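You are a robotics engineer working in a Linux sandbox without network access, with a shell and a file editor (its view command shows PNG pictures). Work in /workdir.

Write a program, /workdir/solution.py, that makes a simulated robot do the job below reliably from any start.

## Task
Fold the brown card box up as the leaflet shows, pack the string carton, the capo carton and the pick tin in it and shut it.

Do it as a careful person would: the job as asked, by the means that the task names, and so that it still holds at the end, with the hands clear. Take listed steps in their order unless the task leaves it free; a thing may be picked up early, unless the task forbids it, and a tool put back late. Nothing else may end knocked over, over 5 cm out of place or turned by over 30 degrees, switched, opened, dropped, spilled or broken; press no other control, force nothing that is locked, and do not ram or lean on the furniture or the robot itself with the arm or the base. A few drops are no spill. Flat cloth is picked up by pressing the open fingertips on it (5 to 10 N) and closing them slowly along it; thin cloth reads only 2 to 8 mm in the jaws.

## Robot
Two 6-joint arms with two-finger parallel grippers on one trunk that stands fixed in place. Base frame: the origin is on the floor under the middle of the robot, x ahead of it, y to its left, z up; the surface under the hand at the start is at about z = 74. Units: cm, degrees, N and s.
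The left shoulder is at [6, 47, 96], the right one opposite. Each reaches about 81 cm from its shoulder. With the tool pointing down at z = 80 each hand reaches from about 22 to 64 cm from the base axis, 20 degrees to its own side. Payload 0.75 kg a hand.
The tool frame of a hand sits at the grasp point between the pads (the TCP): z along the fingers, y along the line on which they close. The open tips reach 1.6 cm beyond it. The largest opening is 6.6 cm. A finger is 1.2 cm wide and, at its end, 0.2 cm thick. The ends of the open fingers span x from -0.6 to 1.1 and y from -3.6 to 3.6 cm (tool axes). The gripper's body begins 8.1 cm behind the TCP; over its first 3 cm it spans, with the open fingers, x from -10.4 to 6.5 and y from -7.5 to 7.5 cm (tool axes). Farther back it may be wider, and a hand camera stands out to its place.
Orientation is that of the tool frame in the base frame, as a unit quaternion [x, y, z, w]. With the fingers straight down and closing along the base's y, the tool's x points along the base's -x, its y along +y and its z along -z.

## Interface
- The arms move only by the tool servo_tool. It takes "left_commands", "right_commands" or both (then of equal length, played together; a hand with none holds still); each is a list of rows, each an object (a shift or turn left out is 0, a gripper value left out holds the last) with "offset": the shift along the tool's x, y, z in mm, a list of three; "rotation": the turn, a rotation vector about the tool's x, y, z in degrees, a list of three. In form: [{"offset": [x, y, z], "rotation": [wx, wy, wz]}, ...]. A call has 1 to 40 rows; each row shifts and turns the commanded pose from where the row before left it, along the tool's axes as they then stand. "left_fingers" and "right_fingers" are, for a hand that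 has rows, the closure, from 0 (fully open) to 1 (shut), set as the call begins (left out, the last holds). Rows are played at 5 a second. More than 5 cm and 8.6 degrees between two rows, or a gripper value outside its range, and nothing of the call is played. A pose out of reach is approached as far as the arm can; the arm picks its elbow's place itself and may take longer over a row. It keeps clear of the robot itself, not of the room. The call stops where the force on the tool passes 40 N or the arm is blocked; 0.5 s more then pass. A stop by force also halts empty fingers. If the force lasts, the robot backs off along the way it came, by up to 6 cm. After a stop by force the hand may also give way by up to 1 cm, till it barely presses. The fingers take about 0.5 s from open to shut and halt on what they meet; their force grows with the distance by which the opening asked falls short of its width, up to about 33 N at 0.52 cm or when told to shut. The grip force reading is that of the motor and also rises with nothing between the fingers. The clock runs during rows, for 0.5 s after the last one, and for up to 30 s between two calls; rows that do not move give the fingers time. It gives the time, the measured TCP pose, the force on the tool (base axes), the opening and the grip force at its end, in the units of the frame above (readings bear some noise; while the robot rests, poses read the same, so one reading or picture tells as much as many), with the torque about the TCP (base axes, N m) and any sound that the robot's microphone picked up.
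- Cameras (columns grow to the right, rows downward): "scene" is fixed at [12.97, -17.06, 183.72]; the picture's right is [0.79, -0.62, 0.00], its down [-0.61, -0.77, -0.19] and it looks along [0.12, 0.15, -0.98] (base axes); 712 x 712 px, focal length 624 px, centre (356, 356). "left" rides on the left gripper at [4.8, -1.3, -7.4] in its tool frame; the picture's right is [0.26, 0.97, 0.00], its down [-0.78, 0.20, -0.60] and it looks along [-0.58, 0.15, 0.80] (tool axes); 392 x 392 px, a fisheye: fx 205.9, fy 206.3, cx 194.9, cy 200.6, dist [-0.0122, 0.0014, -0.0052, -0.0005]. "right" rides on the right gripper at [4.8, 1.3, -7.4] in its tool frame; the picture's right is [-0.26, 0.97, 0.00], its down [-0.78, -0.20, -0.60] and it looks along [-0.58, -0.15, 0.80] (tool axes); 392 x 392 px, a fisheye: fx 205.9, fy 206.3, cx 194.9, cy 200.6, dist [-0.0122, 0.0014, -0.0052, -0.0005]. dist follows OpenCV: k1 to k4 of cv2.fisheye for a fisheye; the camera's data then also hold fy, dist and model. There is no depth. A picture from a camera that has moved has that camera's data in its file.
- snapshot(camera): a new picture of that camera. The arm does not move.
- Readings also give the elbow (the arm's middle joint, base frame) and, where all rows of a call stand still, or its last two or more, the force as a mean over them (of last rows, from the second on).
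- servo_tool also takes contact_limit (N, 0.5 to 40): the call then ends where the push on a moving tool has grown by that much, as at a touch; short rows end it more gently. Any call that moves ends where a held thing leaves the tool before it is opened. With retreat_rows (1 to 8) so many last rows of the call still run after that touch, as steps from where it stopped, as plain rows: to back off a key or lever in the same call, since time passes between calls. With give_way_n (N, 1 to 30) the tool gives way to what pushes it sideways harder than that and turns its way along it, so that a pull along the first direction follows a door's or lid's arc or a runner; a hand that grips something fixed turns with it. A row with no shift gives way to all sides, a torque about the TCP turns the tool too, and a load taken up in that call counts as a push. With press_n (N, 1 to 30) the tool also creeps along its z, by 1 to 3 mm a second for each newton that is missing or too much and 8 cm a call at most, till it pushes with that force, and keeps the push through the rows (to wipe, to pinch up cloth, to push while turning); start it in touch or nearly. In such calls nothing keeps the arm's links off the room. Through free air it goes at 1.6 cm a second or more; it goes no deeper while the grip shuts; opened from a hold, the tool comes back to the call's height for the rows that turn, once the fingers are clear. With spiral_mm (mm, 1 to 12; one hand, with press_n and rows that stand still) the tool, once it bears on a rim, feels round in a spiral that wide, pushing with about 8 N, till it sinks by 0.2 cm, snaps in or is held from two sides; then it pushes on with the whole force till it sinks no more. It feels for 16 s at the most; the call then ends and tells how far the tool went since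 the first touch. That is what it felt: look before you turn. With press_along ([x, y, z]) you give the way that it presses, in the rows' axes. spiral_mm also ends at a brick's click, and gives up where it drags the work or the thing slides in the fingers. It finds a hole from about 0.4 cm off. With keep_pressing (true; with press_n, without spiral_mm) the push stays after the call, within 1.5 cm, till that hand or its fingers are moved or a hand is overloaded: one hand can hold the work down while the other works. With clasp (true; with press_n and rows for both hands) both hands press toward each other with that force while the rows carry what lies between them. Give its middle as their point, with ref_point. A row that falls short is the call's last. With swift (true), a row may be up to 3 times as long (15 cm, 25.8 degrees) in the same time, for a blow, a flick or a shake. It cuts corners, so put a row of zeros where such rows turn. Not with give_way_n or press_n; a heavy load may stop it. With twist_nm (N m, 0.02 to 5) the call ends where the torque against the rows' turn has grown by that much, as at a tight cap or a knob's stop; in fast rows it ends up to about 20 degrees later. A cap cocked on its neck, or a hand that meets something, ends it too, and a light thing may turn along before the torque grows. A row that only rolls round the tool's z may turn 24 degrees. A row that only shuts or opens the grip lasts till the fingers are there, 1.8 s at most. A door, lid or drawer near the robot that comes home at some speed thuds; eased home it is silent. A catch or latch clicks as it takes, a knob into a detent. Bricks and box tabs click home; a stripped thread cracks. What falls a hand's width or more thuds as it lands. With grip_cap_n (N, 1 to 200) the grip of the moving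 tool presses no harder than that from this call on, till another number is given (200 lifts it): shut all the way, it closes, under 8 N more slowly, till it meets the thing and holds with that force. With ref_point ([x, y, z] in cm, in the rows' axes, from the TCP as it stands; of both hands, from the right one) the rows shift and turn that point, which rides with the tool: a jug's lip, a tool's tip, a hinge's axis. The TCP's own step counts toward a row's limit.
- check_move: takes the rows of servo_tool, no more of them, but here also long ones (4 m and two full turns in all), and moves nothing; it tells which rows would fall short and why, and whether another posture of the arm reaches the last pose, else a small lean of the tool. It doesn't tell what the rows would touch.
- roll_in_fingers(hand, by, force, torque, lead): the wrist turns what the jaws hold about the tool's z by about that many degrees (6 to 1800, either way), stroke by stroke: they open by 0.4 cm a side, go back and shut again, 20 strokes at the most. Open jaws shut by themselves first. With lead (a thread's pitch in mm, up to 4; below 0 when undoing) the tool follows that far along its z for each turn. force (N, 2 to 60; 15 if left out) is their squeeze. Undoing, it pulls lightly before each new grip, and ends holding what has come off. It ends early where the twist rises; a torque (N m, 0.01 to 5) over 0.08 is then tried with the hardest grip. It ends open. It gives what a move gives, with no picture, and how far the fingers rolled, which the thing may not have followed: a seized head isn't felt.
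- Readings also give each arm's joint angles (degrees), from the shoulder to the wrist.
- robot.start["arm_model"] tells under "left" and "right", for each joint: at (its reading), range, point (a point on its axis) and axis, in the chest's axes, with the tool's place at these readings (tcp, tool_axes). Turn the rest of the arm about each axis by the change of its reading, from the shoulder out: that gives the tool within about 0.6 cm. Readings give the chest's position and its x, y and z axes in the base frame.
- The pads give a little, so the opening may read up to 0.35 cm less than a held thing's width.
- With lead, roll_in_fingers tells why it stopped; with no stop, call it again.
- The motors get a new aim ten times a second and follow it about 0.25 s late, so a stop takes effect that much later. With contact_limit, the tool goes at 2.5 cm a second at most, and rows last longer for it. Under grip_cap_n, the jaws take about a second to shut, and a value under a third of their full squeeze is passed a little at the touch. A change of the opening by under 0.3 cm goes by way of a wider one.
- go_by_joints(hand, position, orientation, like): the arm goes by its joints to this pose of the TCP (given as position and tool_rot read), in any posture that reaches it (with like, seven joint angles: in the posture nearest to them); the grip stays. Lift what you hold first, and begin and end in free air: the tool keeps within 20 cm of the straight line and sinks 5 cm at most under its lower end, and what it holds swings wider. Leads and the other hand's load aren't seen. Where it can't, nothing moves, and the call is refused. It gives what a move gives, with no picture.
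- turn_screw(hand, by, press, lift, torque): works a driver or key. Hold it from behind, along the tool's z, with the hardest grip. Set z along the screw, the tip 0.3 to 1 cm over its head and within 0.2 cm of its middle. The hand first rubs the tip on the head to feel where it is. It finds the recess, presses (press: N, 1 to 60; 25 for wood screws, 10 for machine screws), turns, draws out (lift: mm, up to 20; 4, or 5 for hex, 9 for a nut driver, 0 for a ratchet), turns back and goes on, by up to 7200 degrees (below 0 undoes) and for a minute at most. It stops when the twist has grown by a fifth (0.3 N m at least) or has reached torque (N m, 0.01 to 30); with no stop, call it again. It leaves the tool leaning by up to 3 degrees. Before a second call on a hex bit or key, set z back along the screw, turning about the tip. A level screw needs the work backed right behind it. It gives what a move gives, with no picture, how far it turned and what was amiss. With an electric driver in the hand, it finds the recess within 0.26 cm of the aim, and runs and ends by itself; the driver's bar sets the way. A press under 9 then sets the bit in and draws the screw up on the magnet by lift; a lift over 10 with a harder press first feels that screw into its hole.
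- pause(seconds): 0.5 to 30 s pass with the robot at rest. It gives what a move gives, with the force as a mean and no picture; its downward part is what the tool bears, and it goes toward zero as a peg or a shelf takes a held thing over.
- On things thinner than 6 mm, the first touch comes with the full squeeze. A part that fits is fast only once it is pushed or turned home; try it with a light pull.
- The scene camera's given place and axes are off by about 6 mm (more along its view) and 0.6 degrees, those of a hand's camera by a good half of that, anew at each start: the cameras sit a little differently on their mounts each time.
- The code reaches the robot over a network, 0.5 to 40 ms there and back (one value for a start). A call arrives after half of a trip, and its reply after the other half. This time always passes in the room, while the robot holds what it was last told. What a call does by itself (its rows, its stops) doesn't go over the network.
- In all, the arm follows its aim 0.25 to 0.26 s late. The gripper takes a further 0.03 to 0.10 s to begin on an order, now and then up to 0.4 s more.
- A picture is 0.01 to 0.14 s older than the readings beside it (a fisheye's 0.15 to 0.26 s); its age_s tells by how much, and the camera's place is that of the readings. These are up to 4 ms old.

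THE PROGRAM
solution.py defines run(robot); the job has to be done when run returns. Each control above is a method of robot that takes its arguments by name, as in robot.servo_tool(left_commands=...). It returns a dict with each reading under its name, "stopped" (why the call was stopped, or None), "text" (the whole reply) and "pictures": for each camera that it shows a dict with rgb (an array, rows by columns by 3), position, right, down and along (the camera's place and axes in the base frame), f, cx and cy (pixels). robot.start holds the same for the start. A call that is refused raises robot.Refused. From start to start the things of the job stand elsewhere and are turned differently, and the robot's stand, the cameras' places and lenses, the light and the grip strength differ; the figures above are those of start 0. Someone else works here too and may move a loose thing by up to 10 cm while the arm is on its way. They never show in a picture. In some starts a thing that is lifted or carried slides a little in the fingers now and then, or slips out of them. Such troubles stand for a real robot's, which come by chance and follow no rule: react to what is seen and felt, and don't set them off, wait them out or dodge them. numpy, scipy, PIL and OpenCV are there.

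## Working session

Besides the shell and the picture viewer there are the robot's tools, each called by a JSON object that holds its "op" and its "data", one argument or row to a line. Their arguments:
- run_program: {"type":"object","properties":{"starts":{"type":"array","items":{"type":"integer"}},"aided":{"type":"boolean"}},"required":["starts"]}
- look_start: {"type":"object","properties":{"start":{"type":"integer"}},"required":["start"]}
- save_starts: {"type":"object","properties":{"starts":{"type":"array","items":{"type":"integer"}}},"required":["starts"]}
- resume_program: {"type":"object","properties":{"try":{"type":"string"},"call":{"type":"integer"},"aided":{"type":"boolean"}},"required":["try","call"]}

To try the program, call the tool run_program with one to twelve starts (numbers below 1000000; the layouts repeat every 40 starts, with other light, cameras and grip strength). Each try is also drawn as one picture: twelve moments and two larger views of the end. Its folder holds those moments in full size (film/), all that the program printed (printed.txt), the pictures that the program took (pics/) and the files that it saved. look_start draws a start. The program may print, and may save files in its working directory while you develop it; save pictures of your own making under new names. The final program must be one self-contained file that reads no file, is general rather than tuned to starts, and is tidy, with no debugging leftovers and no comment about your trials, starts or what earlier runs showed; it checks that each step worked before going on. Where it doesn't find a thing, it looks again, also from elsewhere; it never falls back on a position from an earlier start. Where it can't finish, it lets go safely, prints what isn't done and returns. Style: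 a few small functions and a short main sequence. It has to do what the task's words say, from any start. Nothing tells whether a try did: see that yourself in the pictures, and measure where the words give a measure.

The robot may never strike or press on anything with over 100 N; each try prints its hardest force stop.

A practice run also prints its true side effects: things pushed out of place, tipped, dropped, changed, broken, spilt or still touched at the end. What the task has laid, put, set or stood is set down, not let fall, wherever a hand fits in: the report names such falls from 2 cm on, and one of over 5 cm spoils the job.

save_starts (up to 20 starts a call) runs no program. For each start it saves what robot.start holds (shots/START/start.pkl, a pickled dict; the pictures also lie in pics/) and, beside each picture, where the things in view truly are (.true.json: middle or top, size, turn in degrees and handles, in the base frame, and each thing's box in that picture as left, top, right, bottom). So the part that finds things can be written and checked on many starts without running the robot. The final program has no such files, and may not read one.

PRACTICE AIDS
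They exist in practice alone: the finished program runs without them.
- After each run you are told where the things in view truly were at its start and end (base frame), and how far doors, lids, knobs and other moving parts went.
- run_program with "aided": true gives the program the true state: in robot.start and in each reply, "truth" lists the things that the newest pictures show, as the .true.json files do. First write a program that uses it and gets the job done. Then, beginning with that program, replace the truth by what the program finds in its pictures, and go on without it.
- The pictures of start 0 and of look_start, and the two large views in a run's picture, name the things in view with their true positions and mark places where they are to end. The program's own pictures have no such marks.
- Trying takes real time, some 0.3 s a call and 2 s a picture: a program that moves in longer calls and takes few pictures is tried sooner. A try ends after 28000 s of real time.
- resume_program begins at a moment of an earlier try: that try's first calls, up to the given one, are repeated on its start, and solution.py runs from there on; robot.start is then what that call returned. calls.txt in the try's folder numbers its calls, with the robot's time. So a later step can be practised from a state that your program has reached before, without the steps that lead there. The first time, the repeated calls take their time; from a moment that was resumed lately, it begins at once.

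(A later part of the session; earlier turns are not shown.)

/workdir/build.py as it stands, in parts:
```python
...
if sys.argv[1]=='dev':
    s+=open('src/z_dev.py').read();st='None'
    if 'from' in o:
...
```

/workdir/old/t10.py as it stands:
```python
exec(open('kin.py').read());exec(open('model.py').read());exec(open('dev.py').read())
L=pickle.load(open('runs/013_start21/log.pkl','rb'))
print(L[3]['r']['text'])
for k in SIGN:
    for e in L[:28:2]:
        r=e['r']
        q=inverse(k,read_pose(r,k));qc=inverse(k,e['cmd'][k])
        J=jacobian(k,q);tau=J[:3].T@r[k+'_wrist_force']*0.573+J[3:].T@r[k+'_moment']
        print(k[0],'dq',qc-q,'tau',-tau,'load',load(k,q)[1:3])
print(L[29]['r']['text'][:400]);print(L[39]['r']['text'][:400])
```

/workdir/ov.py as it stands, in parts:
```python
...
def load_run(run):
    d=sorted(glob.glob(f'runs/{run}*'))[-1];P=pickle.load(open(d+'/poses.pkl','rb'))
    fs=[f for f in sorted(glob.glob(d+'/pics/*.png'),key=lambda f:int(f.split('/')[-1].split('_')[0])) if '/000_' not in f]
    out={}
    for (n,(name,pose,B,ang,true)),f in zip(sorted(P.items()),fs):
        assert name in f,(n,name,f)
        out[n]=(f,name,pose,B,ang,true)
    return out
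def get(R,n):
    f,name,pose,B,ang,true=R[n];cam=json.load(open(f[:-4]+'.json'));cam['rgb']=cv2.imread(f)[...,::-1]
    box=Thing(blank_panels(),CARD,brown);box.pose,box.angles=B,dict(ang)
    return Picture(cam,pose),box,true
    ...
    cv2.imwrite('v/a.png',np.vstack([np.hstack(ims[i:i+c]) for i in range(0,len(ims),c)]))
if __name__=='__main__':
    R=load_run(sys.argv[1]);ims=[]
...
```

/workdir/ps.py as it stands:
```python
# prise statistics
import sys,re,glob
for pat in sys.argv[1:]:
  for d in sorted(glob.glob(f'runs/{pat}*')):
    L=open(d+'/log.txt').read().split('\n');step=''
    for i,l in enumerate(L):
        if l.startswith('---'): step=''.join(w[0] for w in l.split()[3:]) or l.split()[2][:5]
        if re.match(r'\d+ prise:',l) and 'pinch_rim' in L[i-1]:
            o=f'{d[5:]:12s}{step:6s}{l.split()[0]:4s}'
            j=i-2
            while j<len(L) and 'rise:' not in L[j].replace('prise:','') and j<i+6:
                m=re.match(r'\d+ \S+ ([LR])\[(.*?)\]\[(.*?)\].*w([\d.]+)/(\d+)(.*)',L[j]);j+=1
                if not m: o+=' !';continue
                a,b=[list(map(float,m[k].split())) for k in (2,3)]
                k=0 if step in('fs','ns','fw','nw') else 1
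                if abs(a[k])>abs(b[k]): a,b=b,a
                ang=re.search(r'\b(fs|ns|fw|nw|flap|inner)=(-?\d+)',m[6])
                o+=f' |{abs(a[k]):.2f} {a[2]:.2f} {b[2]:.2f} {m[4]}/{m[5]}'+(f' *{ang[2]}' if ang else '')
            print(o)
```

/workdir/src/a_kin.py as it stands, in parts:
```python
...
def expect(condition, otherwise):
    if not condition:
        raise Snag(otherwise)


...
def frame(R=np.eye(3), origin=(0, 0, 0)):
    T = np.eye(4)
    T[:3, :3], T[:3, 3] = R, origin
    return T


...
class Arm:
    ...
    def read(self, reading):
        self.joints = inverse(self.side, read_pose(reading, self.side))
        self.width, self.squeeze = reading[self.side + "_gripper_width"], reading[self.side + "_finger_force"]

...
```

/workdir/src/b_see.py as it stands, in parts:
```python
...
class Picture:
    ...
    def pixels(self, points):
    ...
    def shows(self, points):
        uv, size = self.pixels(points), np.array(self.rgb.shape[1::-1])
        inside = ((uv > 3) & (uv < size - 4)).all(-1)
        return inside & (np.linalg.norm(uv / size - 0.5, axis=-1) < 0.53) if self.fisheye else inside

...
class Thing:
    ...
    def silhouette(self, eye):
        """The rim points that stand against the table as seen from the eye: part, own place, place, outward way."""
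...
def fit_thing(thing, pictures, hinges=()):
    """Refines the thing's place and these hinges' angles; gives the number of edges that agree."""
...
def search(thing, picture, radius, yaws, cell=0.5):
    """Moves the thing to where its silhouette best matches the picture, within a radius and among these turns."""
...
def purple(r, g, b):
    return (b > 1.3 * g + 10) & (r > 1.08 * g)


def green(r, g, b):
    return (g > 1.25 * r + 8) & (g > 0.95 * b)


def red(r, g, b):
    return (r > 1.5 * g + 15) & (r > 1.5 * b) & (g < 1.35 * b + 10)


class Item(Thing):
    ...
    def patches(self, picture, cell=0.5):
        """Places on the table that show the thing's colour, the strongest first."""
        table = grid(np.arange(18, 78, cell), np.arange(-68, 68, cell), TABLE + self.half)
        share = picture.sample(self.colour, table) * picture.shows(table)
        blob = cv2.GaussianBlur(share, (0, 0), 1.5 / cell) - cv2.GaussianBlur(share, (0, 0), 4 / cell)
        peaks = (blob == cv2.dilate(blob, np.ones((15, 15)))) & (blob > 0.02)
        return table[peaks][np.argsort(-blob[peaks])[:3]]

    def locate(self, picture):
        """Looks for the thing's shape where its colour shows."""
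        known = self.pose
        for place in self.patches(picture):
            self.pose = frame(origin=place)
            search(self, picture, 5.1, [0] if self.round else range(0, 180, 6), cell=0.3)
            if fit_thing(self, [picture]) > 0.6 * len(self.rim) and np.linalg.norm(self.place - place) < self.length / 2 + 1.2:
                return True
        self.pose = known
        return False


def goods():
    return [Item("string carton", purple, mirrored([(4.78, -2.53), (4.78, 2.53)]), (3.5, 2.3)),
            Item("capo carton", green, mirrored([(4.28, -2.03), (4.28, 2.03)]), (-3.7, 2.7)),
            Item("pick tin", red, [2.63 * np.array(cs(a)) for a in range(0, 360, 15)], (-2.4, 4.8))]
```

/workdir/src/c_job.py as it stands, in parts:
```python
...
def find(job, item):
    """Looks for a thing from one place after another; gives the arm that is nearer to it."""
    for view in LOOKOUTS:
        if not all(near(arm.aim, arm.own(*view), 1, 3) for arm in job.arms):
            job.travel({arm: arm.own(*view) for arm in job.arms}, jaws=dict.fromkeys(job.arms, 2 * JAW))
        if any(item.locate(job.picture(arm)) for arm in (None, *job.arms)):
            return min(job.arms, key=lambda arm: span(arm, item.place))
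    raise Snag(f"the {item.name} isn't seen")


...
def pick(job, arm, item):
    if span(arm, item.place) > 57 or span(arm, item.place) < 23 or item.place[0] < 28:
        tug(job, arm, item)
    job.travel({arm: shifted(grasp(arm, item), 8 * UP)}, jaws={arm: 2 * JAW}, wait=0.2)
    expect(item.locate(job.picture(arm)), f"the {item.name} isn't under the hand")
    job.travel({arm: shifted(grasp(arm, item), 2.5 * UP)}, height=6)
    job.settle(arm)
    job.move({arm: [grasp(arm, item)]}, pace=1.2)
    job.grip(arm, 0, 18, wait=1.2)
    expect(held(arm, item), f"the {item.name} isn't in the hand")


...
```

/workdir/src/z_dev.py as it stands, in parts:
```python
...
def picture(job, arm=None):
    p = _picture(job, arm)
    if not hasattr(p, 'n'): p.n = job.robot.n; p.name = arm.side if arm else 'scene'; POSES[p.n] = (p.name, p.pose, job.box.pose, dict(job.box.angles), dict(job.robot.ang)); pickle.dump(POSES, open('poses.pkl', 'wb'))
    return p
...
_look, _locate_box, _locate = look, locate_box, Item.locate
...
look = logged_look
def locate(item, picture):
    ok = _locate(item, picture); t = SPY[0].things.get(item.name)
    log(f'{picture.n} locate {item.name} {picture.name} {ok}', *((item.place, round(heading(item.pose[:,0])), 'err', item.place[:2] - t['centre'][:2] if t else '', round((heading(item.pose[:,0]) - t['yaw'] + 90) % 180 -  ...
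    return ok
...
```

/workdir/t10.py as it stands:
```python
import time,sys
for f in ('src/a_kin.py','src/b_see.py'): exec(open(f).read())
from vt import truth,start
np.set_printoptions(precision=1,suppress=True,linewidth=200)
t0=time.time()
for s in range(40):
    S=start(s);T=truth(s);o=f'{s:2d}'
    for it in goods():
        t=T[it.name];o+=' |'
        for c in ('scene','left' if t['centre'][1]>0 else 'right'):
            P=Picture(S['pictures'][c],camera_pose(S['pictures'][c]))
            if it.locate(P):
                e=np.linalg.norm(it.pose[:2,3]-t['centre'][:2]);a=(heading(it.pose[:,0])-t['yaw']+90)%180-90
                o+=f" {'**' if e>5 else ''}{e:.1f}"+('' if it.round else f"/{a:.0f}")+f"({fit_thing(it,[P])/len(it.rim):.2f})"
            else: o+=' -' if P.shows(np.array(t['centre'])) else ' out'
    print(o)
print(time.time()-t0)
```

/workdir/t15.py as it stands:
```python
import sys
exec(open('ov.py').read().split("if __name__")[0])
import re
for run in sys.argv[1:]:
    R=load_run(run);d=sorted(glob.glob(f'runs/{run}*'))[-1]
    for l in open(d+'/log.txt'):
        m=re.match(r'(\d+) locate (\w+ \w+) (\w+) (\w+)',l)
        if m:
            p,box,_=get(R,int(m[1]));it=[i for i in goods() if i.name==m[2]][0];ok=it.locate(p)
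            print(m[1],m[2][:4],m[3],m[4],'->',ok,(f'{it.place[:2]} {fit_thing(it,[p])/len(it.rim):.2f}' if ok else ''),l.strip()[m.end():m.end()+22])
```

{"op": "run_program", "data": {
  "starts": [24,15,4,18],
  "aided": true
}}

```text
start 24: the program ran to its end; ended at 1081 s after 550 calls; force stops 0; side effects: none; picture: runs/069_start24/film.png
truly, at the start (base frame, cm): brown card box middle [42.4, 11.0, 74.1], turned 163.0 degrees; string carton middle [45.9, -46.4, 74.8], turned 69.0 degrees; brown card box inside top [42.3, 10.8, 74.3], turned 163.0 degrees; capo carton middle [24.8, -44.6, 74.8], turned 77.0 degrees; pick tin middle [35.9, 42.7, 74.8], turned 127.0 degrees; brown card box right side middle [30.6, 14.6, 74.1], turned to 0.0 degrees (shut 90.0, open 0.0); brown card box right back ear middle [27.3, 3.9, 74.1], turned to 0.0 degrees (shut 90.0, open 0.0); brown card box back wall middle [39.0, 0.1, 74.1], turned to -0.0 degrees (shut 90.0, open 0.0); brown card box lid flap middle [32.8, -20.1, 74.1], turned to 0.0 degrees (shut 90.0, open 0.0); brown card box right front ear middle [34.0, 25.4, 74.1], turned to -0.0 degrees (shut 90.0, open 0.0); brown card box front wall middle [45.7, 21.8, 74.1], turned to -0.0 degrees (shut 90.0, open 0.0); brown card box lid middle [35.8, -10.2, 74.1], turned to 0.0 degrees (shut 90.0, open 0.0); brown card box right lid wing middle [25.0, -7.2, 74.1], turned to 0.0 degrees (shut 90.0, open 0.0); brown card box wall top middle [46.6, 24.6, 74.1], turned to -0.0 degrees (shut 90.0, open 0.0); brown card box left lid wing middle [46.5, -13.8, 74.1], turned to 0.0 degrees (shut 90.0, open 0.0); brown card box left side middle [54.1, 7.3, 74.1], turned to 0.0 degrees (shut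 90.0, open 0.0)
truly, at the end (base frame, cm): brown card box middle [37.6, 1.5, 74.1], turned -173.0 degrees; string carton middle [34.3, -1.4, 75.1], turned 97.0 degrees; brown card box inside top [37.6, 1.3, 74.3], turned -173.0 degrees; capo carton middle [41.6, -1.1, 75.1], turned 97.0 degrees; pick tin middle [35.9, 42.7, 74.8], turned 127.0 degrees; brown card box right lid wing middle [31.4, -21.9, 76.2], turned to 92.1 degrees (shut 90.0, open 0.0); brown card box lid flap middle [41.5, -29.4, 76.2], turned to 65.1 degrees (shut 90.0, open 0.0); brown card box wall top middle [36.5, 9.8, 79.5], turned to 79.1 degrees (shut 90.0, open 0.0); brown card box lid middle [40.4, -20.4, 74.1], turned to -0.0 degrees (shut 90.0, open 0.0); brown card box front wall middle [36.5, 10.1, 76.8], turned to 89.6 degrees (shut 90.0, open 0.0); brown card box right front ear middle [29.8, 8.9, 76.8], turned to 89.6 degrees (shut 90.0, open 0.0); brown card box inner wall middle [36.6, 9.4, 77.0], turned to 100.0 degrees (shut 90.0, open 0.0); brown card box right back ear middle [31.9, -7.6, 76.8], turned to 89.4 degrees (shut 90.0, open 0.0); brown card box left lid wing middle [49.4, -19.6, 76.2], turned to 94.6 degrees (shut 90.0, open 0.0); brown card box back wall middle [39.0, -9.7, 74.1], turned to 0.0 degrees (shut 90.0, open 0.0); brown card box left back ear middle [45.4, -5.9, 76.9], turned to 89.4 degrees (shut 90.0, open 0.0)
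truly, parts that move: brown card box right side turns from 90 (shut) to 0 (open) degrees: 0 at the start, 0 to 154 on the way, 89.1 at the end; brown card box right back ear turns from 90 (shut) to 0 (open) degrees: 0 at the start, -55.6 to 156.1 on the way, 89.4 at the end; brown card box back wall turns from 90 (shut) to 0 (open) degrees: -0 at the start, -2.1 to 0.2 on the way, 0 at the end; brown card box lid flap turns from 90 (shut) to 0 (open) degrees: 0 at the start, 0 to 114.8 on the way, 65.1 at the end; brown card box right front ear turns from 90 (shut) to 0 (open) degrees: -0 at the start, -55.6 to 151.8 on the way, 89.6 at the end; brown card box front wall turns from 90 (shut) to 0 (open) degrees: -0 at the start, -0.6 to 90.5 on the way, 89.6 at the end; brown card box lid turns from 90 (shut) to 0 (open) degrees: 0 at the start, -0.4 to 0.2 on the way, -0 at the end; brown card box right lid wing turns from 90 (shut) to 0 (open) degrees: 0 at the start, 0 to 158.9 on the way, 92.1 at the end

start 15: the program ran to its end; ended at 1056 s after 524 calls; force stops 0; side effects: none; picture: runs/069_start15/film.png
truly, at the start (base frame, cm): brown card box middle [30.8, 11.9, 74.1], turned 175.0 degrees; string carton middle [30.9, -48.1, 74.8], turned 170.0 degrees; brown card box inside top [30.8, 11.7, 74.3], turned 175.0 degrees; capo carton middle [41.5, -27.8, 74.8], turned 50.0 degrees; pick tin middle [33.8, 45.8, 74.8], turned 54.0 degrees; brown card box lid middle [28.9, -10.2, 74.1], turned to 0.0 degrees (shut 90.0, open 0.0); brown card box left lid wing middle [40.1, -11.5, 74.1], turned to 0.0 degrees (shut 90.0, open 0.0); brown card box front wall middle [31.7, 23.1, 74.1], turned to -0.0 degrees (shut 90.0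, open 0.0); brown card box lid flap middle [28.1, -20.5, 74.1], turned to 0.0 degrees (shut 90.0, open 0.0); brown card box wall top middle [32.0, 26.1, 74.1], turned to -0.0 degrees (shut 90.0, open 0.0); brown card box left front ear middle [44.0, 22.0, 74.1], turned to -0.0 degrees (shut 90.0, open 0.0); brown card box inner wall middle [32.2, 29.1, 74.1], turned to -0.0 degrees (shut 90.0, open 0.0); brown card box back wall middle [29.8, 0.6, 74.1], turned to -0.0 degrees (shut 90.0, open 0.0); brown card box left side middle [43.1, 10.8, 74.1], turned to 0.0 degrees (shut 90.0, open 0.0); brown card box left back ear middle [42.1, -0.4, 74.1], turned to 0.0 degrees (shut 90.0, open 0.0); brown card box right lid wing middle [17.7, -9.6, 74.1], turned to 0.0 degrees (shut 90.0, open 0.0)
truly, at the end (base frame, cm): brown card box middle [37.7, 1.5, 74.1], turned -174.0 degrees; string carton middle [34.2, -1.5, 75.1], turned -84.0 degrees; brown card box inside top [37.7, 1.3, 74.3], turned -174.0 degrees; capo carton middle [41.8, -1.1, 75.1], turned 96.0 degrees; pick tin middle [33.8, 45.8, 74.8], turned 54.0 degrees; brown card box right lid wing middle [31.0, -21.8, 76.2], turned to 91.0 degrees (shut 90.0, open 0.0); brown card box lid flap middle [41.0, -29.6, 76.1], turned to 64.3 degrees (shut 90.0, open 0.0); brown card box wall top middle [36.8, 9.8, 79.5], turned to 79.2 degrees (shut 90.0, open 0.0); brown card box lid middle [40.0, -20.5, 74.2], turned to -0.0 degrees (shut 90.0, open 0.0); brown card box right front ear middle [30.1, 9.0, 76.9], turned to 89.6 degrees (shut 90.0, open 0.0); brown card box front wall middle [36.8, 10.1, 76.8], turned to 89.6 degrees (shut 90.0, open 0.0); brown card box inner wall middle [36.9, 9.4, 77.0], turned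 to 99.9 degrees (shut 90.0, open 0.0); brown card box right back ear middle [31.9, -7.6, 76.9], turned to 89.5 degrees (shut 90.0, open 0.0); brown card box left lid wing middle [49.0, -19.9, 76.2], turned to 95.7 degrees (shut 90.0, open 0.0); brown card box back wall middle [38.9, -9.8, 74.1], turned to 0.0 degrees (shut 90.0, open 0.0); brown card box left back ear middle [45.3, -6.2, 76.9], turned to 88.5 degrees (shut 90.0, open 0.0)
truly, parts that move: brown card box lid turns from 90 (shut) to 0 (open) degrees: 0 at the start, -0.3 to 0.2 on the way, -0 at the end; brown card box left lid wing turns from 90 (shut) to 0 (open) degrees: 0 at the start, 0 to 162 on the way, 95.7 at the end; brown card box front wall turns from 90 (shut) to 0 (open) degrees: -0 at the start, -0.3 to 90.5 on the way, 89.6 at the end; brown card box lid flap turns from 90 (shut) to 0 (open) degrees: 0 at the start, 0 to 111.9 on the way, 64.3 at the end; brown card box wall top turns from 90 (shut) to 0 (open) degrees: -0 at the start, -0.7 to 81.3 on the way, 79.2 at the end; brown card box left front ear turns from 90 (shut) to 0 (open) degrees: -0 at the start, -38.2 to 149.2 on the way, 89.6 at the end; brown card box inner wall turns from 90 (shut) to 0 (open) degrees: -0 at the start, -0.2 to 134.6 on the way, 99.9 at the end; brown card box back wall turns from 90 (shut) to 0 (open) degrees: -0 at the start, -2.1 to 0.2 on the way, 0 at the end

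start 4: the program ran to its end; ended at 1425 s after 707 calls; force stops 0; side effects: order box front is still touched; order box lid is still touched; order box flap is still touched; picture: runs/069_start4/film.png
truly, at the start (base frame, cm): brown card box middle [41.9, 7.6, 74.1], turned 169.0 degrees; string carton middle [50.8, -34.4, 74.8], turned -110.0 degrees; brown card box inside top [41.9, 7.4, 74.3], turned 169.0 degrees; capo carton middle [67.0, -21.2, 74.8], turned -67.0 degrees; pick tin middle [33.1, 35.5, 74.8], turned 122.0 degrees; brown card box lid middle [37.8, -14.2, 74.1], turned to 0.0 degrees (shut 90.0, open 0.0); brown card box right lid wing middle [26.6, -12.4, 74.1], turned to 0.0 degrees (shut 90.0, open 0.0); brown card box lid flap middle [35.8, -24.3, 74.1], turned to 0.0 degrees (shut 90.0, open 0.0); brown card box back wall middle [39.8, -3.5, 74.1], turned to -0.0 degrees (shut 90.0, open 0.0); brown card box right back ear middle [27.7, -1.2, 74.1], turned to 0.0 degrees (shut 90.0, open 0.0); brown card box left lid wing middle [48.8, -16.6, 74.1], turned to 0.0 degrees (shut 90.0, open 0.0); brown card box right side middle [29.8, 9.9, 74.1], turned to 0.0 degrees (shut 90.0, open 0.0); brown card box left back ear middle [51.9, -5.8, 74.1], turned to 0.0 degrees (shut 90.0, open 0.0); brown card box right front ear middle [32.0, 21.0, 74.1], turned to -0.0 degrees (shut 90.0, open 0.0); brown card box front wall middle [44.1, 18.7, 74.1], turned to -0.0 degrees (shut 90.0, open 0.0); brown card box wall top middle [44.6, 21.6, 74.1], turned to -0.0 degrees (shut 90.0, open 0.0)
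truly, at the end (base frame, cm): brown card box middle [38.0, 18.4, 74.1], turned -171.0 degrees; string carton middle [34.0, 14.8, 75.1], turned -81.0 degrees; brown card box inside top [38.0, 18.2, 74.3], turned -171.0 degrees; capo carton middle [41.9, 15.5, 75.1], turned 87.0 degrees; pick tin middle [39.6, 22.9, 75.1], turned 43.0 degrees; brown card box front wall middle [36.6, 26.9, 76.8], turned to 89.7 degrees (shut 90.0, open 0.0); brown card box inner wall middle [36.7, 26.2, 77.0], turned to 103.9 degrees (shut 90.0, open 0.0); brown card box wall top middle [36.7, 26.6, 79.5], turned to 75.1 degrees (shut 90.0, open 0.0); brown card box lid middle [40.6, 1.9, 83.0], turned to 57.1 degrees (shut 90.0, open 0.0); brown card box back wall middle [39.7, 7.2, 74.7], turned to 12.5 degrees (shut 90.0, open 0.0); brown card box left lid wing middle [49.7, 5.2, 84.0], turned to 80.5 degrees (shut 90.0, open 0.0); brown card box right lid wing middle [31.2, 2.2, 84.0], turned to 89.1 degrees (shut 90.0, open 0.0); brown card box lid flap middle [40.8, 0.7, 92.1], turned to 66.3 degrees (shut 90.0, open 0.0); brown card box left back ear middle [45.9, 11.2, 76.8], turned to 89.3 degrees (shut 90.0, open 0.0); brown card box left side middle [47.5, 19.9, 76.8], turned to 89.3 degrees (shut 90.0, open 0.0); brown card box right back ear middle [32.6, 9.1, 76.8], turned to 90.5 degrees (shut 90.0, open 0.0)
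truly, parts that move: brown card box lid turns from 90 (shut) to 0 (open) degrees: 0 at the start, -0.7 to 61.6 on the way, 57.1 at the end; brown card box right lid wing turns from 90 (shut) to 0 (open) degrees: 0 at the start, 0 to 158.4 on the way, 89.1 at the end; brown card box lid flap turns from 90 (shut) to 0 (open) degrees: 0 at the start, 0 to 111.8 on the way, 66.3 at the end; brown card box back wall turns from 90 (shut) to 0 (open) degrees: -0 at the start, -1.7 to 90.7 on the way, 12.5 at the end; brown card box right back ear turns from 90 (shut) to 0 (open) degrees: 0 at the start, -55 to 155.5 on the way, 90.5 at the end; brown card box left lid wing turns from 90 (shut) to 0 (open) degrees: 0 at the start, 0 to 163.4 on the way, 80.5 at the end; brown card box right side turns from 90 (shut) to 0 (open) degrees: 0 at the start, 0 to 153.8 on the way, 90.1 at the end; brown card box left back ear turns from 90 (shut) to 0 (open) degrees: 0 at the start, -53.2 to 153.5 on the way, 89.3 at the end

start 18: the program ran to its end; ended at 845 s after 409 calls; force stops 0; side effects: order box is still touched; picture: runs/069_start18/film.png
truly, at the start (base frame, cm): brown card box middle [28.3, 1.9, 74.1], turned -177.0 degrees; string carton middle [27.0, -51.3, 74.8], turned -141.0 degrees; brown card box inside top [28.3, 1.7, 74.3], turned -177.0 degrees; capo carton middle [48.4, -31.4, 74.8], turned 41.0 degrees; pick tin middle [35.8, 31.8, 74.8], turned 112.0 degrees; brown card box lid flap middle [30.0, -30.6, 74.1], turned to 0.0 degrees (shut 90.0, open 0.0); brown card box left lid wing middle [40.7, -20.0, 74.1], turned to 0.0 degrees (shut 90.0, open 0.0); brown card box lid middle [29.4, -20.2, 74.1], turned to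 0.0 degrees (shut 90.0, open 0.0); brown card box left back ear middle [41.2, -8.7, 74.1], turned to 0.0 degrees (shut 90.0, open 0.0); brown card box right lid wing middle [18.2, -21.2, 74.1], turned to 0.0 degrees (shut 90.0, open 0.0); brown card box back wall middle [28.9, -9.4, 74.1], turned to -0.0 degrees (shut 90.0, open 0.0); brown card box front wall middle [27.7, 13.2, 74.1], turned to -0.0 degrees (shut 90.0, open 0.0); brown card box wall top middle [27.5, 16.2, 74.1], turned to -0.0 degrees (shut 90.0, open 0.0); brown card box right side middle [16.0, 1.2, 74.1], turned to 0.0 degrees (shut 90.0, open 0.0); brown card box left side middle [40.6, 2.5, 74.1], turned to 0.0 degrees (shut 90.0, open 0.0); brown card box inner wall middle [27.4, 19.1, 74.1], turned to -0.0 degrees (shut 90.0, open 0.0)
truly, at the end (base frame, cm): brown card box middle [40.6, 2.7, 74.1], turned 174.0 degrees; string carton middle [27.0, -51.3, 74.8], turned -141.0 degrees; brown card box inside top [40.6, 2.5, 74.3], turned 174.0 degrees; capo carton middle [49.4, -40.6, 74.8], turned 0.0 degrees; pick tin middle [35.8, 31.8, 74.8], turned 112.0 degrees; brown card box back wall middle [39.4, -8.6, 74.1], turned to 0.1 degrees (shut 90.0, open 0.0); brown card box left back ear middle [46.6, -6.3, 77.0], turned to 90.3 degrees (shut 90.0, open 0.0); brown card box right back ear middle [32.9, -4.9, 76.9], turned to 89.4 degrees (shut 90.0, open 0.0); brown card box left side middle [50.4, 1.7, 76.8], turned to 85.5 degrees (shut 90.0, open 0.0); brown card box right side middle [30.9, 3.7, 76.8], turned to 87.8 degrees (shut 90.0, open 0.0); brown card box wall top middle [41.9, 15.2, 78.1], turned to 34.2 degrees (shut 90.0, open 0.0); brown card box inner wall middle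 [41.7, 13.0, 79.7], turned to 73.5 degrees (shut 90.0, open 0.0); brown card box front wall middle [41.7, 13.2, 76.0], turned to 43.2 degrees (shut 90.0, open 0.0); brown card box left front ear middle [48.4, 10.4, 77.0], turned to 86.0 degrees (shut 90.0, open 0.0); brown card box right front ear middle [34.7, 11.7, 76.9], turned to 88.7 degrees (shut 90.0, open 0.0); brown card box lid middle [38.3, -19.3, 74.1], turned to -0.1 degrees (shut 90.0, open 0.0)
truly, parts that move: brown card box lid flap turns from 90 (shut) to 0 (open) degrees: 0 at the start, 0 to 0.3 on the way, 0.2 at the end; brown card box left lid wing turns from 90 (shut) to 0 (open) degrees: 0 at the start, 0 to 0.3 on the way, 0.3 at the end; brown card box lid turns from 90 (shut) to 0 (open) degrees: 0 at the start, -0.4 to 1.6 on the way, -0.1 at the end; brown card box left back ear turns from 90 (shut) to 0 (open) degrees: 0 at the start, -24.7 to 154.9 on the way, 90.3 at the end; brown card box right lid wing turns from 90 (shut) to 0 (open) degrees: 0 at the start, 0 to 0.3 on the way, 0.3 at the end; brown card box back wall turns from 90 (shut) to 0 (open) degrees: -0 at the start, -2 to 0.2 on the way, 0.1 at the end; brown card box front wall turns from 90 (shut) to 0 (open) degrees: -0 at the start, -0.3 to 90.6 on the way, 43.2 at the end; brown card box wall top turns from 90 (shut) to 0 (open) degrees: -0 at the start, -1.1 to 60.8 on the way, 34.2 at the end
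```

```bash
cd /workdir && ./B 4; python3 ps.py 069 | cut -c1-190 | awk '{print $1,$2,$3,$(NF-1),$NF}' | tr '\n' ';' | sed 's/069_start//g'
```

```text
== runs/069_start15
0@50/t104 1@62/t130 2@112/t219 3@160/t317 4@192/t396 5@222/t470 
  ! 283 heard: click, click
6@293/t623 7@337/t725 8@387/t835 9@419/t910 10@440/t945 11@457/t974 
  SNAG 462 Snag("the pick tin isn't under the hand") ['pack:914', '__enter__:141', 'carrying:861']
  SNAG 475 Snag("the pick tin isn't under the hand") ['pack:914', '__enter__:141', 'carrying:861']
  SNAG 488 Snag("the pick tin isn't under the hand") ['pack:914', '__enter__:141', 'carrying:861']
  SNAG 501 Snag("the pick tin isn't under the hand") ['pack:914', '__enter__:141', 'carrying:861']
  SNAG 514 Snag("the pick tin isn't under the hand") ['pack:914', '__enter__:141', 'carrying:861']
UNFINISHED the pick tin isn't under the hand
END fw=96 front=90 flap=64 top=79 ffe=90 inner=100 fs=89 fbe=88 nw=91 nfe=90 ns=89 nbe=90
== runs/069_start18
0@50/t104 1@72/t138 2@121/t227 3@180/t356 
  SNAG 202 Snag('the box has moved') ['fold_ears:1075', 'turn_ear:1052', 'confirm:660']
4@231/t469 5@262/t548 
  SNAG 316 Snag('the box has moved') ['close_front:1185', 'press_tabs_home:1153', 'confirm:660']
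  SNAG 332 Snag('the box has moved') ['close_front:1170', 'shift_box:791', 'slide_box:772']
  SNAG 351 Snag('the box has moved') ['close_front:1170', 'shift_box:791', 'slide_box:772']
  SNAG 387 Snag('the box has moved') ['close_front:1176', 'confirm:660', 'expect:31']
  SNAG 408 Snag('the box has moved') ['close_front:1176', 'confirm:660', 'expect:31']
UNFINISHED dev: too many snags
END fbe=90 front=43 top=34 ns=88 fs=86 inner=74 ffe=86 nfe=89 nbe=89
== runs/069_start24
0@50/t102 1@52/t102 2@105/t202 3@169/t330 4@204/t409 5@237/t486 
  ! 297 heard: click, click
6@307/t638 7@351/t737 8@403/t847 9@437/t924 10@456/t957 11@483/t1001 
  SNAG 488 Snag("the pick tin isn't under the hand") ['pack:914', '__enter__:141', 'carrying:861']
  SNAG 501 Snag("the pick tin isn't under the hand") ['pack:914', '__enter__:141', 'carrying:861']
  SNAG 514 Snag("the pick tin isn't under the hand") ['pack:914', '__enter__:141', 'carrying:861']
  SNAG 527 Snag("the pick tin isn't under the hand") ['pack:914', '__enter__:141', 'carrying:861']
  SNAG 540 Snag("the pick tin isn't under the hand") ['pack:914', '__enter__:141', 'carrying:861']
UNFINISHED the pick tin isn't under the hand
END ns=89 nbe=89 flap=65 nfe=90 front=90 nw=92 top=79 fw=95 fs=89 inner=100 ffe=90 fbe=89
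== runs/069_start4
0@50/t103 1@69/t140 2@145/t285 3@194/t384 4@226/t460 5@258/t534 
  SNAG 308 Snag("the front wall isn't in the jaws") ['close_front:1184', 'roll_over_ears:1135', 'expect:31']
  ! 355 heard: click, click
6@365/t739 7@425/t864 8@472/t962 9@507/t1039 10@532/t1078 11@560/t1134 12@601/t1199 13@632/t1276 
632 LOOK shut_lid:1270 n=536 err[-0.33 -0.33 -0.95] back 42.3/42.0 lid 18.7/18.2 
  SNAG 635 Snag('the box has moved') ['shut_lid:1271', 'tuck_flap:1246', 'confirm:660']
649 LOOK shut_lid:1270 n=538 err[-0.23 -0.36 -0.32] back 26.8/29.7 lid 30.5/26.4 
  SNAG 652 Snag('the box has moved') ['shut_lid:1271', 'tuck_flap:1246', 'confirm:660']
667 LOOK shut_lid:1270 n=553 err[-0.24 -0.33 -0.04] back 23.8/29.2 lid 34.0/30.1 
  SNAG 670 Snag('the box has moved') ['shut_lid:1271', 'tuck_flap:1246', 'confirm:660']
685 LOOK shut_lid:1270 n=506 err[-0.21 -0.14 -0.85] back 19.8/27.0 lid 35.7/31.5 
  SNAG 688 Snag('the box has moved') ['shut_lid:1271', 'tuck_flap:1246', 'confirm:660']
703 LOOK shut_lid:1270 n=522 err[-0.2  -0.37 -0.39] back 22.2/30.9 lid 33.7/31.4 
  SNAG 706 Snag('the box has moved') ['shut_lid:1271', 'tuck_flap:1246', 'confirm:660']
UNFINISHED dev: too many snags
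END lid=57 nw=89 flap=66 back=12 nbe=90 fw=80 ns=90 fbe=89 nfe=90 front=90 top=75 inner=104 fs=89 ffe=90
15 fs 89 5.57/0 *16;15 ns 137 5.41/0 *16;15 close 233 5.64/0 *14;15 fw 302 2.65 4.19/0;15 fw 315 4.72/0 *22;15 nw 365 4.62/0 *19;15 f 398 4.70/0 *19;18 fs 99 5.58/0 *17;18 ns 145 3.03 4.67/0;18 ns 157 5.26/0 *25;18 close 275 5.63/0 *14;24 fs 83 5.55/0 *16;24 ns 132 3.19 4.97/0;24 ns 147 5.28/0 *26;24 close 251 6.08/0 *14;24 fw 316 2.73 4.23/0;24 fw 330 4.75/0 *21;24 nw 380 4.60/0 *18;24 f 415 4.65/0 *18;4 fs 93 2.99 4.66/0;4 fs 108 3.07 4.71/0;4 fs 122 5.53/0 *18;4 ns 172 5.35/0 *17;4 close 272 5.96/0 *14;4 fw 386 2.51 3.96/0;4 fw 400 4.67/0 *24;4 nw 450 4.54/0 *18;4 f 484 4.45/0 *18;
```

```bash
cd /workdir && cat ov.py | head -40; ./L 069_start24 12 | head -8 | cut -c1-170; ./L 069_start15 12 | head -8 | cut -c1-170; python3 - <<'EOF'
exec(open('ov.py').read().split("if __name__")[0])
ims=[]
for run,n in (('069_start24',488),('069_start15',462)):
    R=load_run(run);p,box,_=get(R,n);it=goods()[2]
    print(it.patches(p))
    im=cv2.resize(p.cam['rgb'][...,::-1].copy(),None,fx=1.6,fy=1.6)
    for place in it.patches(p):
        it.pose=frame(origin=place);search(it,p,5.1,[0],cell=0.3);print(it.place,fit_thing(it,[p])/len(it.rim),it.place)
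        for u in p.pixels(it.silhouette(p.eye)[2]): cv2.circle(im,tuple((1.6*u+.3).astype(int)),1,(0,255,0),-1)
    ims.append(im)
cv2.imwrite('v/a.png',np.hstack(ims))
EOF
```

```text
# ov.py run call... : overlay of the model at the time of the picture
import sys,glob,json,pickle
for f in ('src/a_kin.py','src/b_see.py','src/c_job.py'): exec(open(f).read())
np.set_printoptions(precision=2,suppress=True,linewidth=200)
def load_run(run):
    d=sorted(glob.glob(f'runs/{run}*'))[-1];P=pickle.load(open(d+'/poses.pkl','rb'))
    fs=[f for f in sorted(glob.glob(d+'/pics/*.png'),key=lambda f:int(f.split('/')[-1].split('_')[0])) if '/000_' not in f]
    out={}
    for (n,(name,pose,B,ang,true)),f in zip(sorted(P.items()),fs):
        assert name in f,(n,name,f)
        out[n]=(f,name,pose,B,ang,true)
    return out
def get(R,n):
    f,name,pose,B,ang,true=R[n];cam=json.load(open(f[:-4]+'.json'));cam['rgb']=cv2.imread(f)[...,::-1]
    box=Thing(blank_panels(),CARD,brown);box.pose,box.angles=B,dict(ang)
    return Picture(cam,pose),box,true
def draw(p,things,size=560):
    k=size/p.rgb.shape[0];im=cv2.resize(np.ascontiguousarray(p.cam['rgb'][...,::-1]),(size,size),interpolation=cv2.INTER_CUBIC)
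    for t in things:
        for u in p.pixels(t.silhouette(p.eye)[2]): cv2.circle(im,tuple(np.round((u+0.5)*k-0.5).astype(int)),1,(0,255,0),-1)
    return im
def sheet(ims,c=3):
    c=min(c,len(ims))
    while len(ims)%c: ims.append(np.zeros_like(ims[0]))
    cv2.imwrite('v/a.png',np.vstack([np.hstack(ims[i:i+c]) for i in range(0,len(ims),c)]))
if __name__=='__main__':
    R=load_run(sys.argv[1]);ims=[]
    for n in map(int,sys.argv[2:]):
        n=min(R,key=lambda k:abs(k-n));p,box,true=get(R,n);im=draw(p,[box]);cv2.putText(im,f'{n} {R[n][1]}',(4,16),0,0.55,(0,255,255),2);ims.append(im)
    sheet(ims)
--- 12 pack pick tin
484 withdraw:613 R[10.81 24.39 23.89][11.37 29.18 23.88] e[-0.14 -0.1  0.03] F[-7 -4 1] w4.82/0  
486 LOOK shift_box:787 n=469 moved[-0.   -0.01  0.11] err[ 0.37 -0.47 -0.09] cpu1.3 
485 locate pick tin scene True [36.63 42.21 74.88] 0 err [ 0.73 -0.49] 53
487 pick:834 L[-4.39 -44.13  8.33][-3.58 -37.59  8.33] e[-0.35 0.18 -0.03] F[-1 1 2] w6.59/0  
488 locate pick tin left False
  SNAG 488 Snag("the pick tin isn't under the hand") ['pack:914', '__enter__:141', 'carrying:861']
489 release:294 L[-4.57 -44.17  8.2][-3.74 -37.63  8.19] e[-0.16 -0.04 -0.13] F[1 -1 3] w6.59/0  
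--- 12 pack pick tin
458 withdraw:613 R[10.72 24.94 23.99][11.26 29.74 23.94] e[-0.06 0.01 0.11] F[-6 -4 1] w4.83/0  
460 LOOK shift_box:787 n=479 moved[-0.01 -0.12  0.05] err[ 0.28 -0.21  0.36] cpu1.5 
459 locate pick tin scene True [33.83 45.72 74.88] 0 err [ 0.03 -0.08] -54
461 pick:834 L[-1.22 -47.88  8.35][-0.47 -41.35  8.38] e[-0.05 -0.  0.] F[-1 2 2] w6.57/0  
462 locate pick tin left False
  SNAG 462 Snag("the pick tin isn't under the hand") ['pack:914', '__enter__:141', 'carrying:861']
463 release:294 L[-1.2 -47.88  8.33][-0.45 -41.35  8.36] e[0.02 -0.  -0.02] F[0 1 4] w6.57/0  
[]
[]
```

View /workdir/v/a.png

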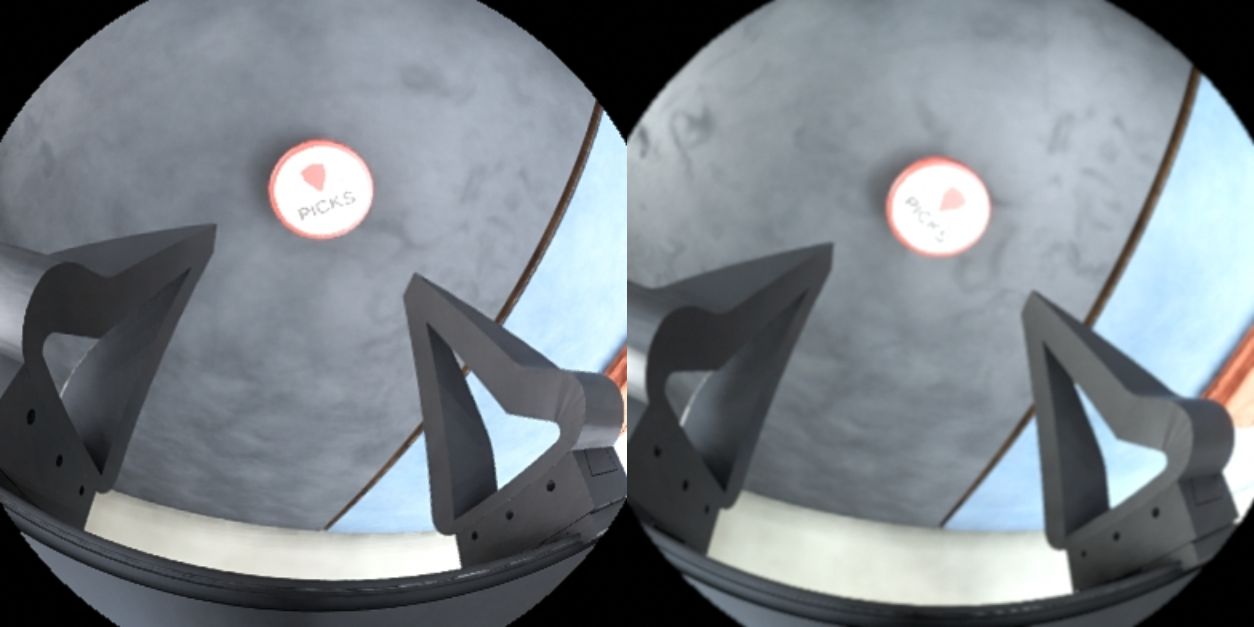

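```bash
cd /workdir && python3 - <<'EOF'
s=open('src/b_see.py').read()
s=s.replace("return (b > 1.3 * g + 10) & (r > 1.08 * g)","return (b > np.minimum(1.3 * g + 10, g + 35)) & (r > np.minimum(1.08 * g, g + 8))")
s=s.replace("return (g > 1.25 * r + 8) & (g > 0.95 * b)","return (g > np.minimum(1.25 * r + 8, r + 35)) & (g > 0.95 * b)")
s=s.replace("return (r > 1.5 * g + 15) & (r > 1.5 * b) & (g < 1.35 * b + 10)","return (r > np.minimum(1.5 * g + 15, g + 40)) & (np.abs(g - b) < 0.3 * (r - g) + 3)")
s=s.replace('''    def locate(self, picture):
        """Looks for the thing's shape where its colour shows."""
        known = self.pose
        for place in self.patches(picture):''','''    def locate(self, picture, *expected):
        """Looks for the thing's shape where its colour shows, and then where it is expected."""
        known = self.pose
        for place in (*self.patches(picture), *expected):''')
open('src/b_see.py','w').write(s)
s=open('src/c_job.py').read()
s=s.replace("expect(item.locate(job.picture(arm)), f","expect(item.locate(job.picture(arm), item.place), f")
s=s.replace("    item.locate(job.picture(arm))\n","    item.locate(job.picture(arm), item.place)\n")
open('src/c_job.py','w').write(s)
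s=open('src/z_dev.py').read()
s=s.replace("def locate(item, picture):\n    ok = _locate(item, picture)","def locate(item, picture, *e):\n    ok = _locate(item, picture, *e)")
open('src/z_dev.py','w').write(s)
EOF
python3 t15.py 069_start24 069_start15 069_start4 069_start18 | awk '{print $1,$2,$3,substr($4,1,1) substr($6,1,1)}' | tr '\n' ';'; echo; python3 t10.py | grep -c "\*\*"; python3 t10.py | grep "\*\*\| - - "
```

```text
51 stri scene TT;51 capo scene TT;51 pick scene FT;52 pick left TT;439 stri scene TT;442 stri right TT;458 capo scene TT;461 capo right TT;468 capo right TT;485 pick scene TT;488 pick left FT;498 pick scene FF;499 pick left TT;501 pick left FT;511 pick scene FF;512 pick left TT;514 pick left FT;524 pick scene FF;525 pick left TT;527 pick left FT;537 pick scene FF;538 pick left TT;540 pick left FT;51 stri scene TT;51 capo scene TT;51 pick scene TT;54 capo right TT;421 stri scene FF;422 stri left FF;423 stri right FF;425 stri scene TT;427 stri right TT;442 capo scene TT;445 capo right TT;459 pick scene TT;462 pick left FT;472 pick scene TT;475 pick left FT;485 pick scene TT;488 pick left FT;498 pick scene TT;501 pick left FT;511 pick scene TT;514 pick left FT;51 stri scene FF;52 stri left FF;53 stri right FF;55 stri scene TT;57 capo scene TT;57 pick scene TT;59 stri right TT;509 stri scene FF;510 stri left FF;511 stri right TT;513 stri right TT;534 capo scene TT;537 capo right FF;544 capo right TT;586 pick scene TT;588 pick left TT;51 stri scene FF;52 stri left FF;53 stri right FF;55 stri scene FF;56 stri left FF;57 stri right TT;59 capo scene FF;60 capo left FF;61 capo right TT;59 pick scene TT;63 capo right TT;
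2
 3 | - **5.2/2(0.62) | - - | 0.8(1.00) 2.1(1.00)
13 | - - | - 4.4/-3(0.64) | 0.9(1.00) 1.2(1.00)
16 | - - | 0.6/-0(0.82) - | 0.9(1.00) -
18 | - - | - 1.1/2(0.64) | 1.9(0.88) 4.2(1.00)
22 | 1.7/-0(0.78) 4.3/3(0.90) | 1.9/-0(0.88) 2.5/1(0.96) | 1.9(1.00) **5.0(0.75)
25 | 2.4/1(0.79) 2.0/-5(1.00) | - - | 0.7(0.96) 4.7(0.83)
37 | 1.4/-0(0.81) 1.9/-2(1.00) | - - | - -
```

```bash
cd /workdir && ./L 069_start18 | grep -B4 -A1 "SNAG" | cut -c1-190; ./L 069_start18 | grep "LOOK" | awk '$1>180' | cut -c1-150 | head -30
```

```text
198 turn_ear:1060 L[-5.79 -9.56 3.66][-5.76 -7.05 3.66] e[-0.21 0.01 0.2] F[-13  9 -2] w2.51/0  fs=85
199 rise:329 L[-6.04 -9.5  8.85][-5.99 -6.99 8.87] e[-0.24 0.05 0.2] F[0 0 -5] w2.51/0  
200 turn_ear:1051 L[12.65 -12.48  8.18][6.05 -12.44  8.47] e[-0.42 0.13 0.13] F[-7 5 -2] w6.61/0  
202 LOOK turn_ear:1052 n=156 moved[-1.72  0.23 -0.26] err[-1.49 -0.09 -1.09] cpu2.5 
  SNAG 202 Snag('the box has moved') ['fold_ears:1075', 'turn_ear:1052', 'confirm:660']
203 release:294 L[11.  -12.42  8.18][4.4 -12.42  8.49] e[0.03 0.01 0.01] F[-1 1 -3] w6.61/0  
--
312 draw_down:1141 L[-4.88 -8.08 1.85] e[0.07 -0.09 -0.44] F[-8 6 16] w0.83/13  top=60 inner=119
313 rise:329 R[-0.46 4.48 6.87] e[0.1  0.06 -0.3] F[0 -1 -5] w0.02/0  
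314 press_tabs_home:1151 R[6.79 -6.91 6.87] e[-0.22 0.08 -0.32] F[2 10 2] w0.02/0   box(39.0,2.7,174,1)
316 LOOK press_tabs_home:1153 n=207 moved[-1.76 -0.05 -0.22] err[-1.49 -0.29 -0.86] cpu2.7 
  SNAG 316 Snag('the box has moved') ['close_front:1185', 'press_tabs_home:1153', 'confirm:660']
317 release:294 L[-6.27 -8.63 1.58] e[0.21 -0.18 -0.11] F[-6 6 0] w0.83/12   box(38.8,3.0,173,0)
--
326 back_off:1293 R[3.63 30.14 23.82] e[-0.32 0.03 -0.04] F[-5 -6 1] w0.02/0  
329 LOOK shift_box:787 n=161 moved[-0.32 -1.99 -0.36] err[-1.8  -2.67 -0.22] cpu3.9 
330 slide_box:771 L[3.01 -4.47 1.01] e[0.01 0.02 -0.13] F[-1 0 2] w0.00/1 R[-0.11 25.8  0.92] e[-0.11 -0.2 -0.22] F[1 -1 3] w0.02/0  
332 LOOK slide_box:772 n=87 moved[ 0.33  2.53 -1.52] err[-1.48 -0.14 -1.75] cpu3.7 
  SNAG 332 Snag('the box has moved') ['close_front:1170', 'shift_box:791', 'slide_box:772']
333 release:294 L[3.21 -1.95 0.68] e[0.14 -0.1 -0.34] F[2 -3 2] w0.00/0  
--
345 back_off:1293 R[2.79 30.95 23.91] e[-0.09 0.21 0.05] F[-1 0 -5] w0.02/0  
348 LOOK shift_box:787 n=185 moved[2.21 1.57 1.02] err[ 0.73  1.43 -0.72] cpu4.1 
349 slide_box:771 L[2.77 -4.36 1.23] e[-0.22 0.13 0.09] F[-1 2 3] w0.00/1 R[3.  26.06 1.21] e[0.  0.06 0.07] F[-2 0 2] w0.02/0  front=43 top=36 inner=82 box(38.6,3.7,173,0)
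351 LOOK slide_box:772 n=159 moved[ 1.49 -1.56  1.77] err[ 2.63 -0.73  1.05] cpu3.9 ffe=86
  SNAG 351 Snag('the box has moved') ['close_front:1170', 'shift_box:791', 'slide_box:772']
352 release:294 L[4.51 -5.99 0.88] e[0.22 -0.13 -0.35] F[6 -7 2] w0.00/0   box(38.4,3.9,174,0)
--
383 hold:939 R[-0.07 4.49 1.31] e[-0.06 -0.01 0.17] F[3 5 4] w0.05/0  
384 press:321 R[-0.  4.33 0.23] e[-0.  -0.16 0.09] F[5 7 8] w0.00/0   box(40.2,2.2,174,0)
385 press:324 R[-0.05 4.29 0.13] e[-0.06 -0.05 -0.1] F[7 11 25] w0.00/0   box(40.2,2.3,174,0)
387 LOOK close_front:1176 n=248 moved[-1.65  0.31 -0.26] err[-1.33 -0.38 -0.15] cpu3.0 
  SNAG 387 Snag('the box has moved') ['close_front:1176', 'confirm:660', 'expect:31']
388 release:294 L[-6.56 -24.68  8.72][-6.6 -18.08  8.71] e[-0.05 -0.02 -0.07] F[6 -3 1] w6.60/0  
--
404 settle:318 R[0.11 4.48 0.99] e[0.11 -0.02 -0.15] F[-1 -4 -6] w0.02/0  
405 press:321 R[-0.01 4.38 0.2] e[-0.01 -0.11 0.05] F[7 6 8] w0.01/0   box(40.6,2.6,174,0)
406 press:324 R[-0.06 4.37 0.14] e[-0.06 -0.02 -0.06] F[7 6 22] w0.00/0   box(40.6,2.7,174,0)
408 LOOK close_front:1176 n=257 moved[-1.51  0.55 -0.46] err[-1.31 -0.21 -0.18] cpu3.0 
  SNAG 408 Snag('the box has moved') ['close_front:1176', 'confirm:660', 'expect:31']
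UNFINISHED dev: too many snags
183 LOOK shift_box:787 n=243 moved[-0.02 -0.06  0.03] err[ 0.43 -0.38 -0.61] cpu2.3 
190 LOOK turn_ear:1052 n=164 moved[-0.09  0.25 -0.22] err[ 0.33 -0.22 -0.83] cpu2.3 
202 LOOK turn_ear:1052 n=156 moved[-1.72  0.23 -0.26] err[-1.49 -0.09 -1.09] cpu2.5 
216 LOOK shift_box:787 n=218 moved[ 2.05 -0.12  0.48] err[ 0.46 -0.31 -0.61] cpu2.2 
222 LOOK turn_ear:1052 n=137 moved[ 0.1   0.19 -0.09] err[ 0.36 -0.32 -0.71] cpu2.3 
234 LOOK shift_box:787 n=189 moved[-0.21 -0.12 -0.  ] err[ 0.35 -0.34 -0.71] cpu2.1 
241 LOOK turn_ear:1052 n=197 moved[0.06 0.05 0.17] err[ 0.41 -0.3  -0.54] cpu2.3 
253 LOOK turn_ear:1052 n=202 moved[ 0.04 -0.06 -0.36] err[ 0.55 -0.36 -0.9 ] cpu2.3 
265 LOOK shift_box:787 n=239 moved[-0.29  0.2   0.47] err[ 0.46 -0.26 -0.43] cpu2.1 
265 LOOK close_front:1171 n=223 moved[-0.   -0.15 -0.03] err[ 0.46 -0.41 -0.46] front -1.1/0.0 top 0.1/-0.1 inner -0.0/0.1 cpu3.4 
268 LOOK pinch_rim:948 n=138 moved[0.73 0.19 0.31] err[ 1.19 -0.22 -0.15] cpu3.8 
285 LOOK close_front:1176 n=131 moved[-0.35 -0.22  0.02] err[ 0.54 -0.44 -1.13] cpu1.9 
291 LOOK close_front:1180 n=271 moved[-0.17  0.41  0.49] err[ 0.27 -0.14 -0.64] front 42.9/36.5 top -7.0/1.4 inner 17.7/17.3 cpu4.5 
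316 LOOK press_tabs_home:1153 n=207 moved[-1.76 -0.05 -0.22] err[-1.49 -0.29 -0.86] cpu2.7 
329 LOOK shift_box:787 n=161 moved[-0.32 -1.99 -0.36] err[-1.8  -2.67 -0.22] cpu3.9 
332 LOOK slide_box:772 n=87 moved[ 0.33  2.53 -1.52] err[-1.48 -0.14 -1.75] cpu3.7 
348 LOOK shift_box:787 n=185 moved[2.21 1.57 1.02] err[ 0.73  1.43 -0.72] cpu4.1 
351 LOOK slide_box:772 n=159 moved[ 1.49 -1.56  1.77] err[ 2.63 -0.73  1.05] cpu3.9 ffe=86
366 LOOK shift_box:787 n=232 moved[-2.41  0.55 -0.56] err[ 0.42 -0.38 -0.51] cpu3.6 
369 LOOK slide_box:772 n=141 moved[-0.55  0.06  1.14] err[-0.13 -0.33  0.63] cpu3.5 
374 LOOK slide_box:778 n=147 moved[-1.28  0.3  -1.18] err[-1.48 -0.3  -0.18] cpu4.3 
377 LOOK slide_box:778 n=155 moved[-0.04 -0.06 -0.36] err[-1.34 -0.36 -0.36] cpu2.4 
381 LOOK close_front:1171 n=362 moved[ 1.85 -0.13  0.46] err[ 0.41 -0.49  0.1 ] front 47.2/43.1 top -8.6/34.3 inner 66.2/73.6 cpu10.5 
387 LOOK close_front:1176 n=248 moved[-1.65  0.31 -0.26] err[-1.33 -0.38 -0.15] cpu3.0 
401 LOOK shift_box:787 n=285 moved[0.19 0.17 0.63] err[-1.34 -0.31  0.47] cpu2.7 
401 LOOK close_front:1171 n=300 moved[ 1.74 -0.15 -0.2 ] err[ 0.4  -0.46  0.27] front 46.7/43.2 top 0.1/34.2 inner 24.3/73.5 cpu9.1 
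408 LOOK close_front:1176 n=257 moved[-1.51  0.55 -0.46] err[-1.31 -0.21 -0.18] cpu3.0 
```

```bash
cd /workdir && python3 ov.py 069_start18 201 202 315 316 327 386
```

```text
(no output)
```

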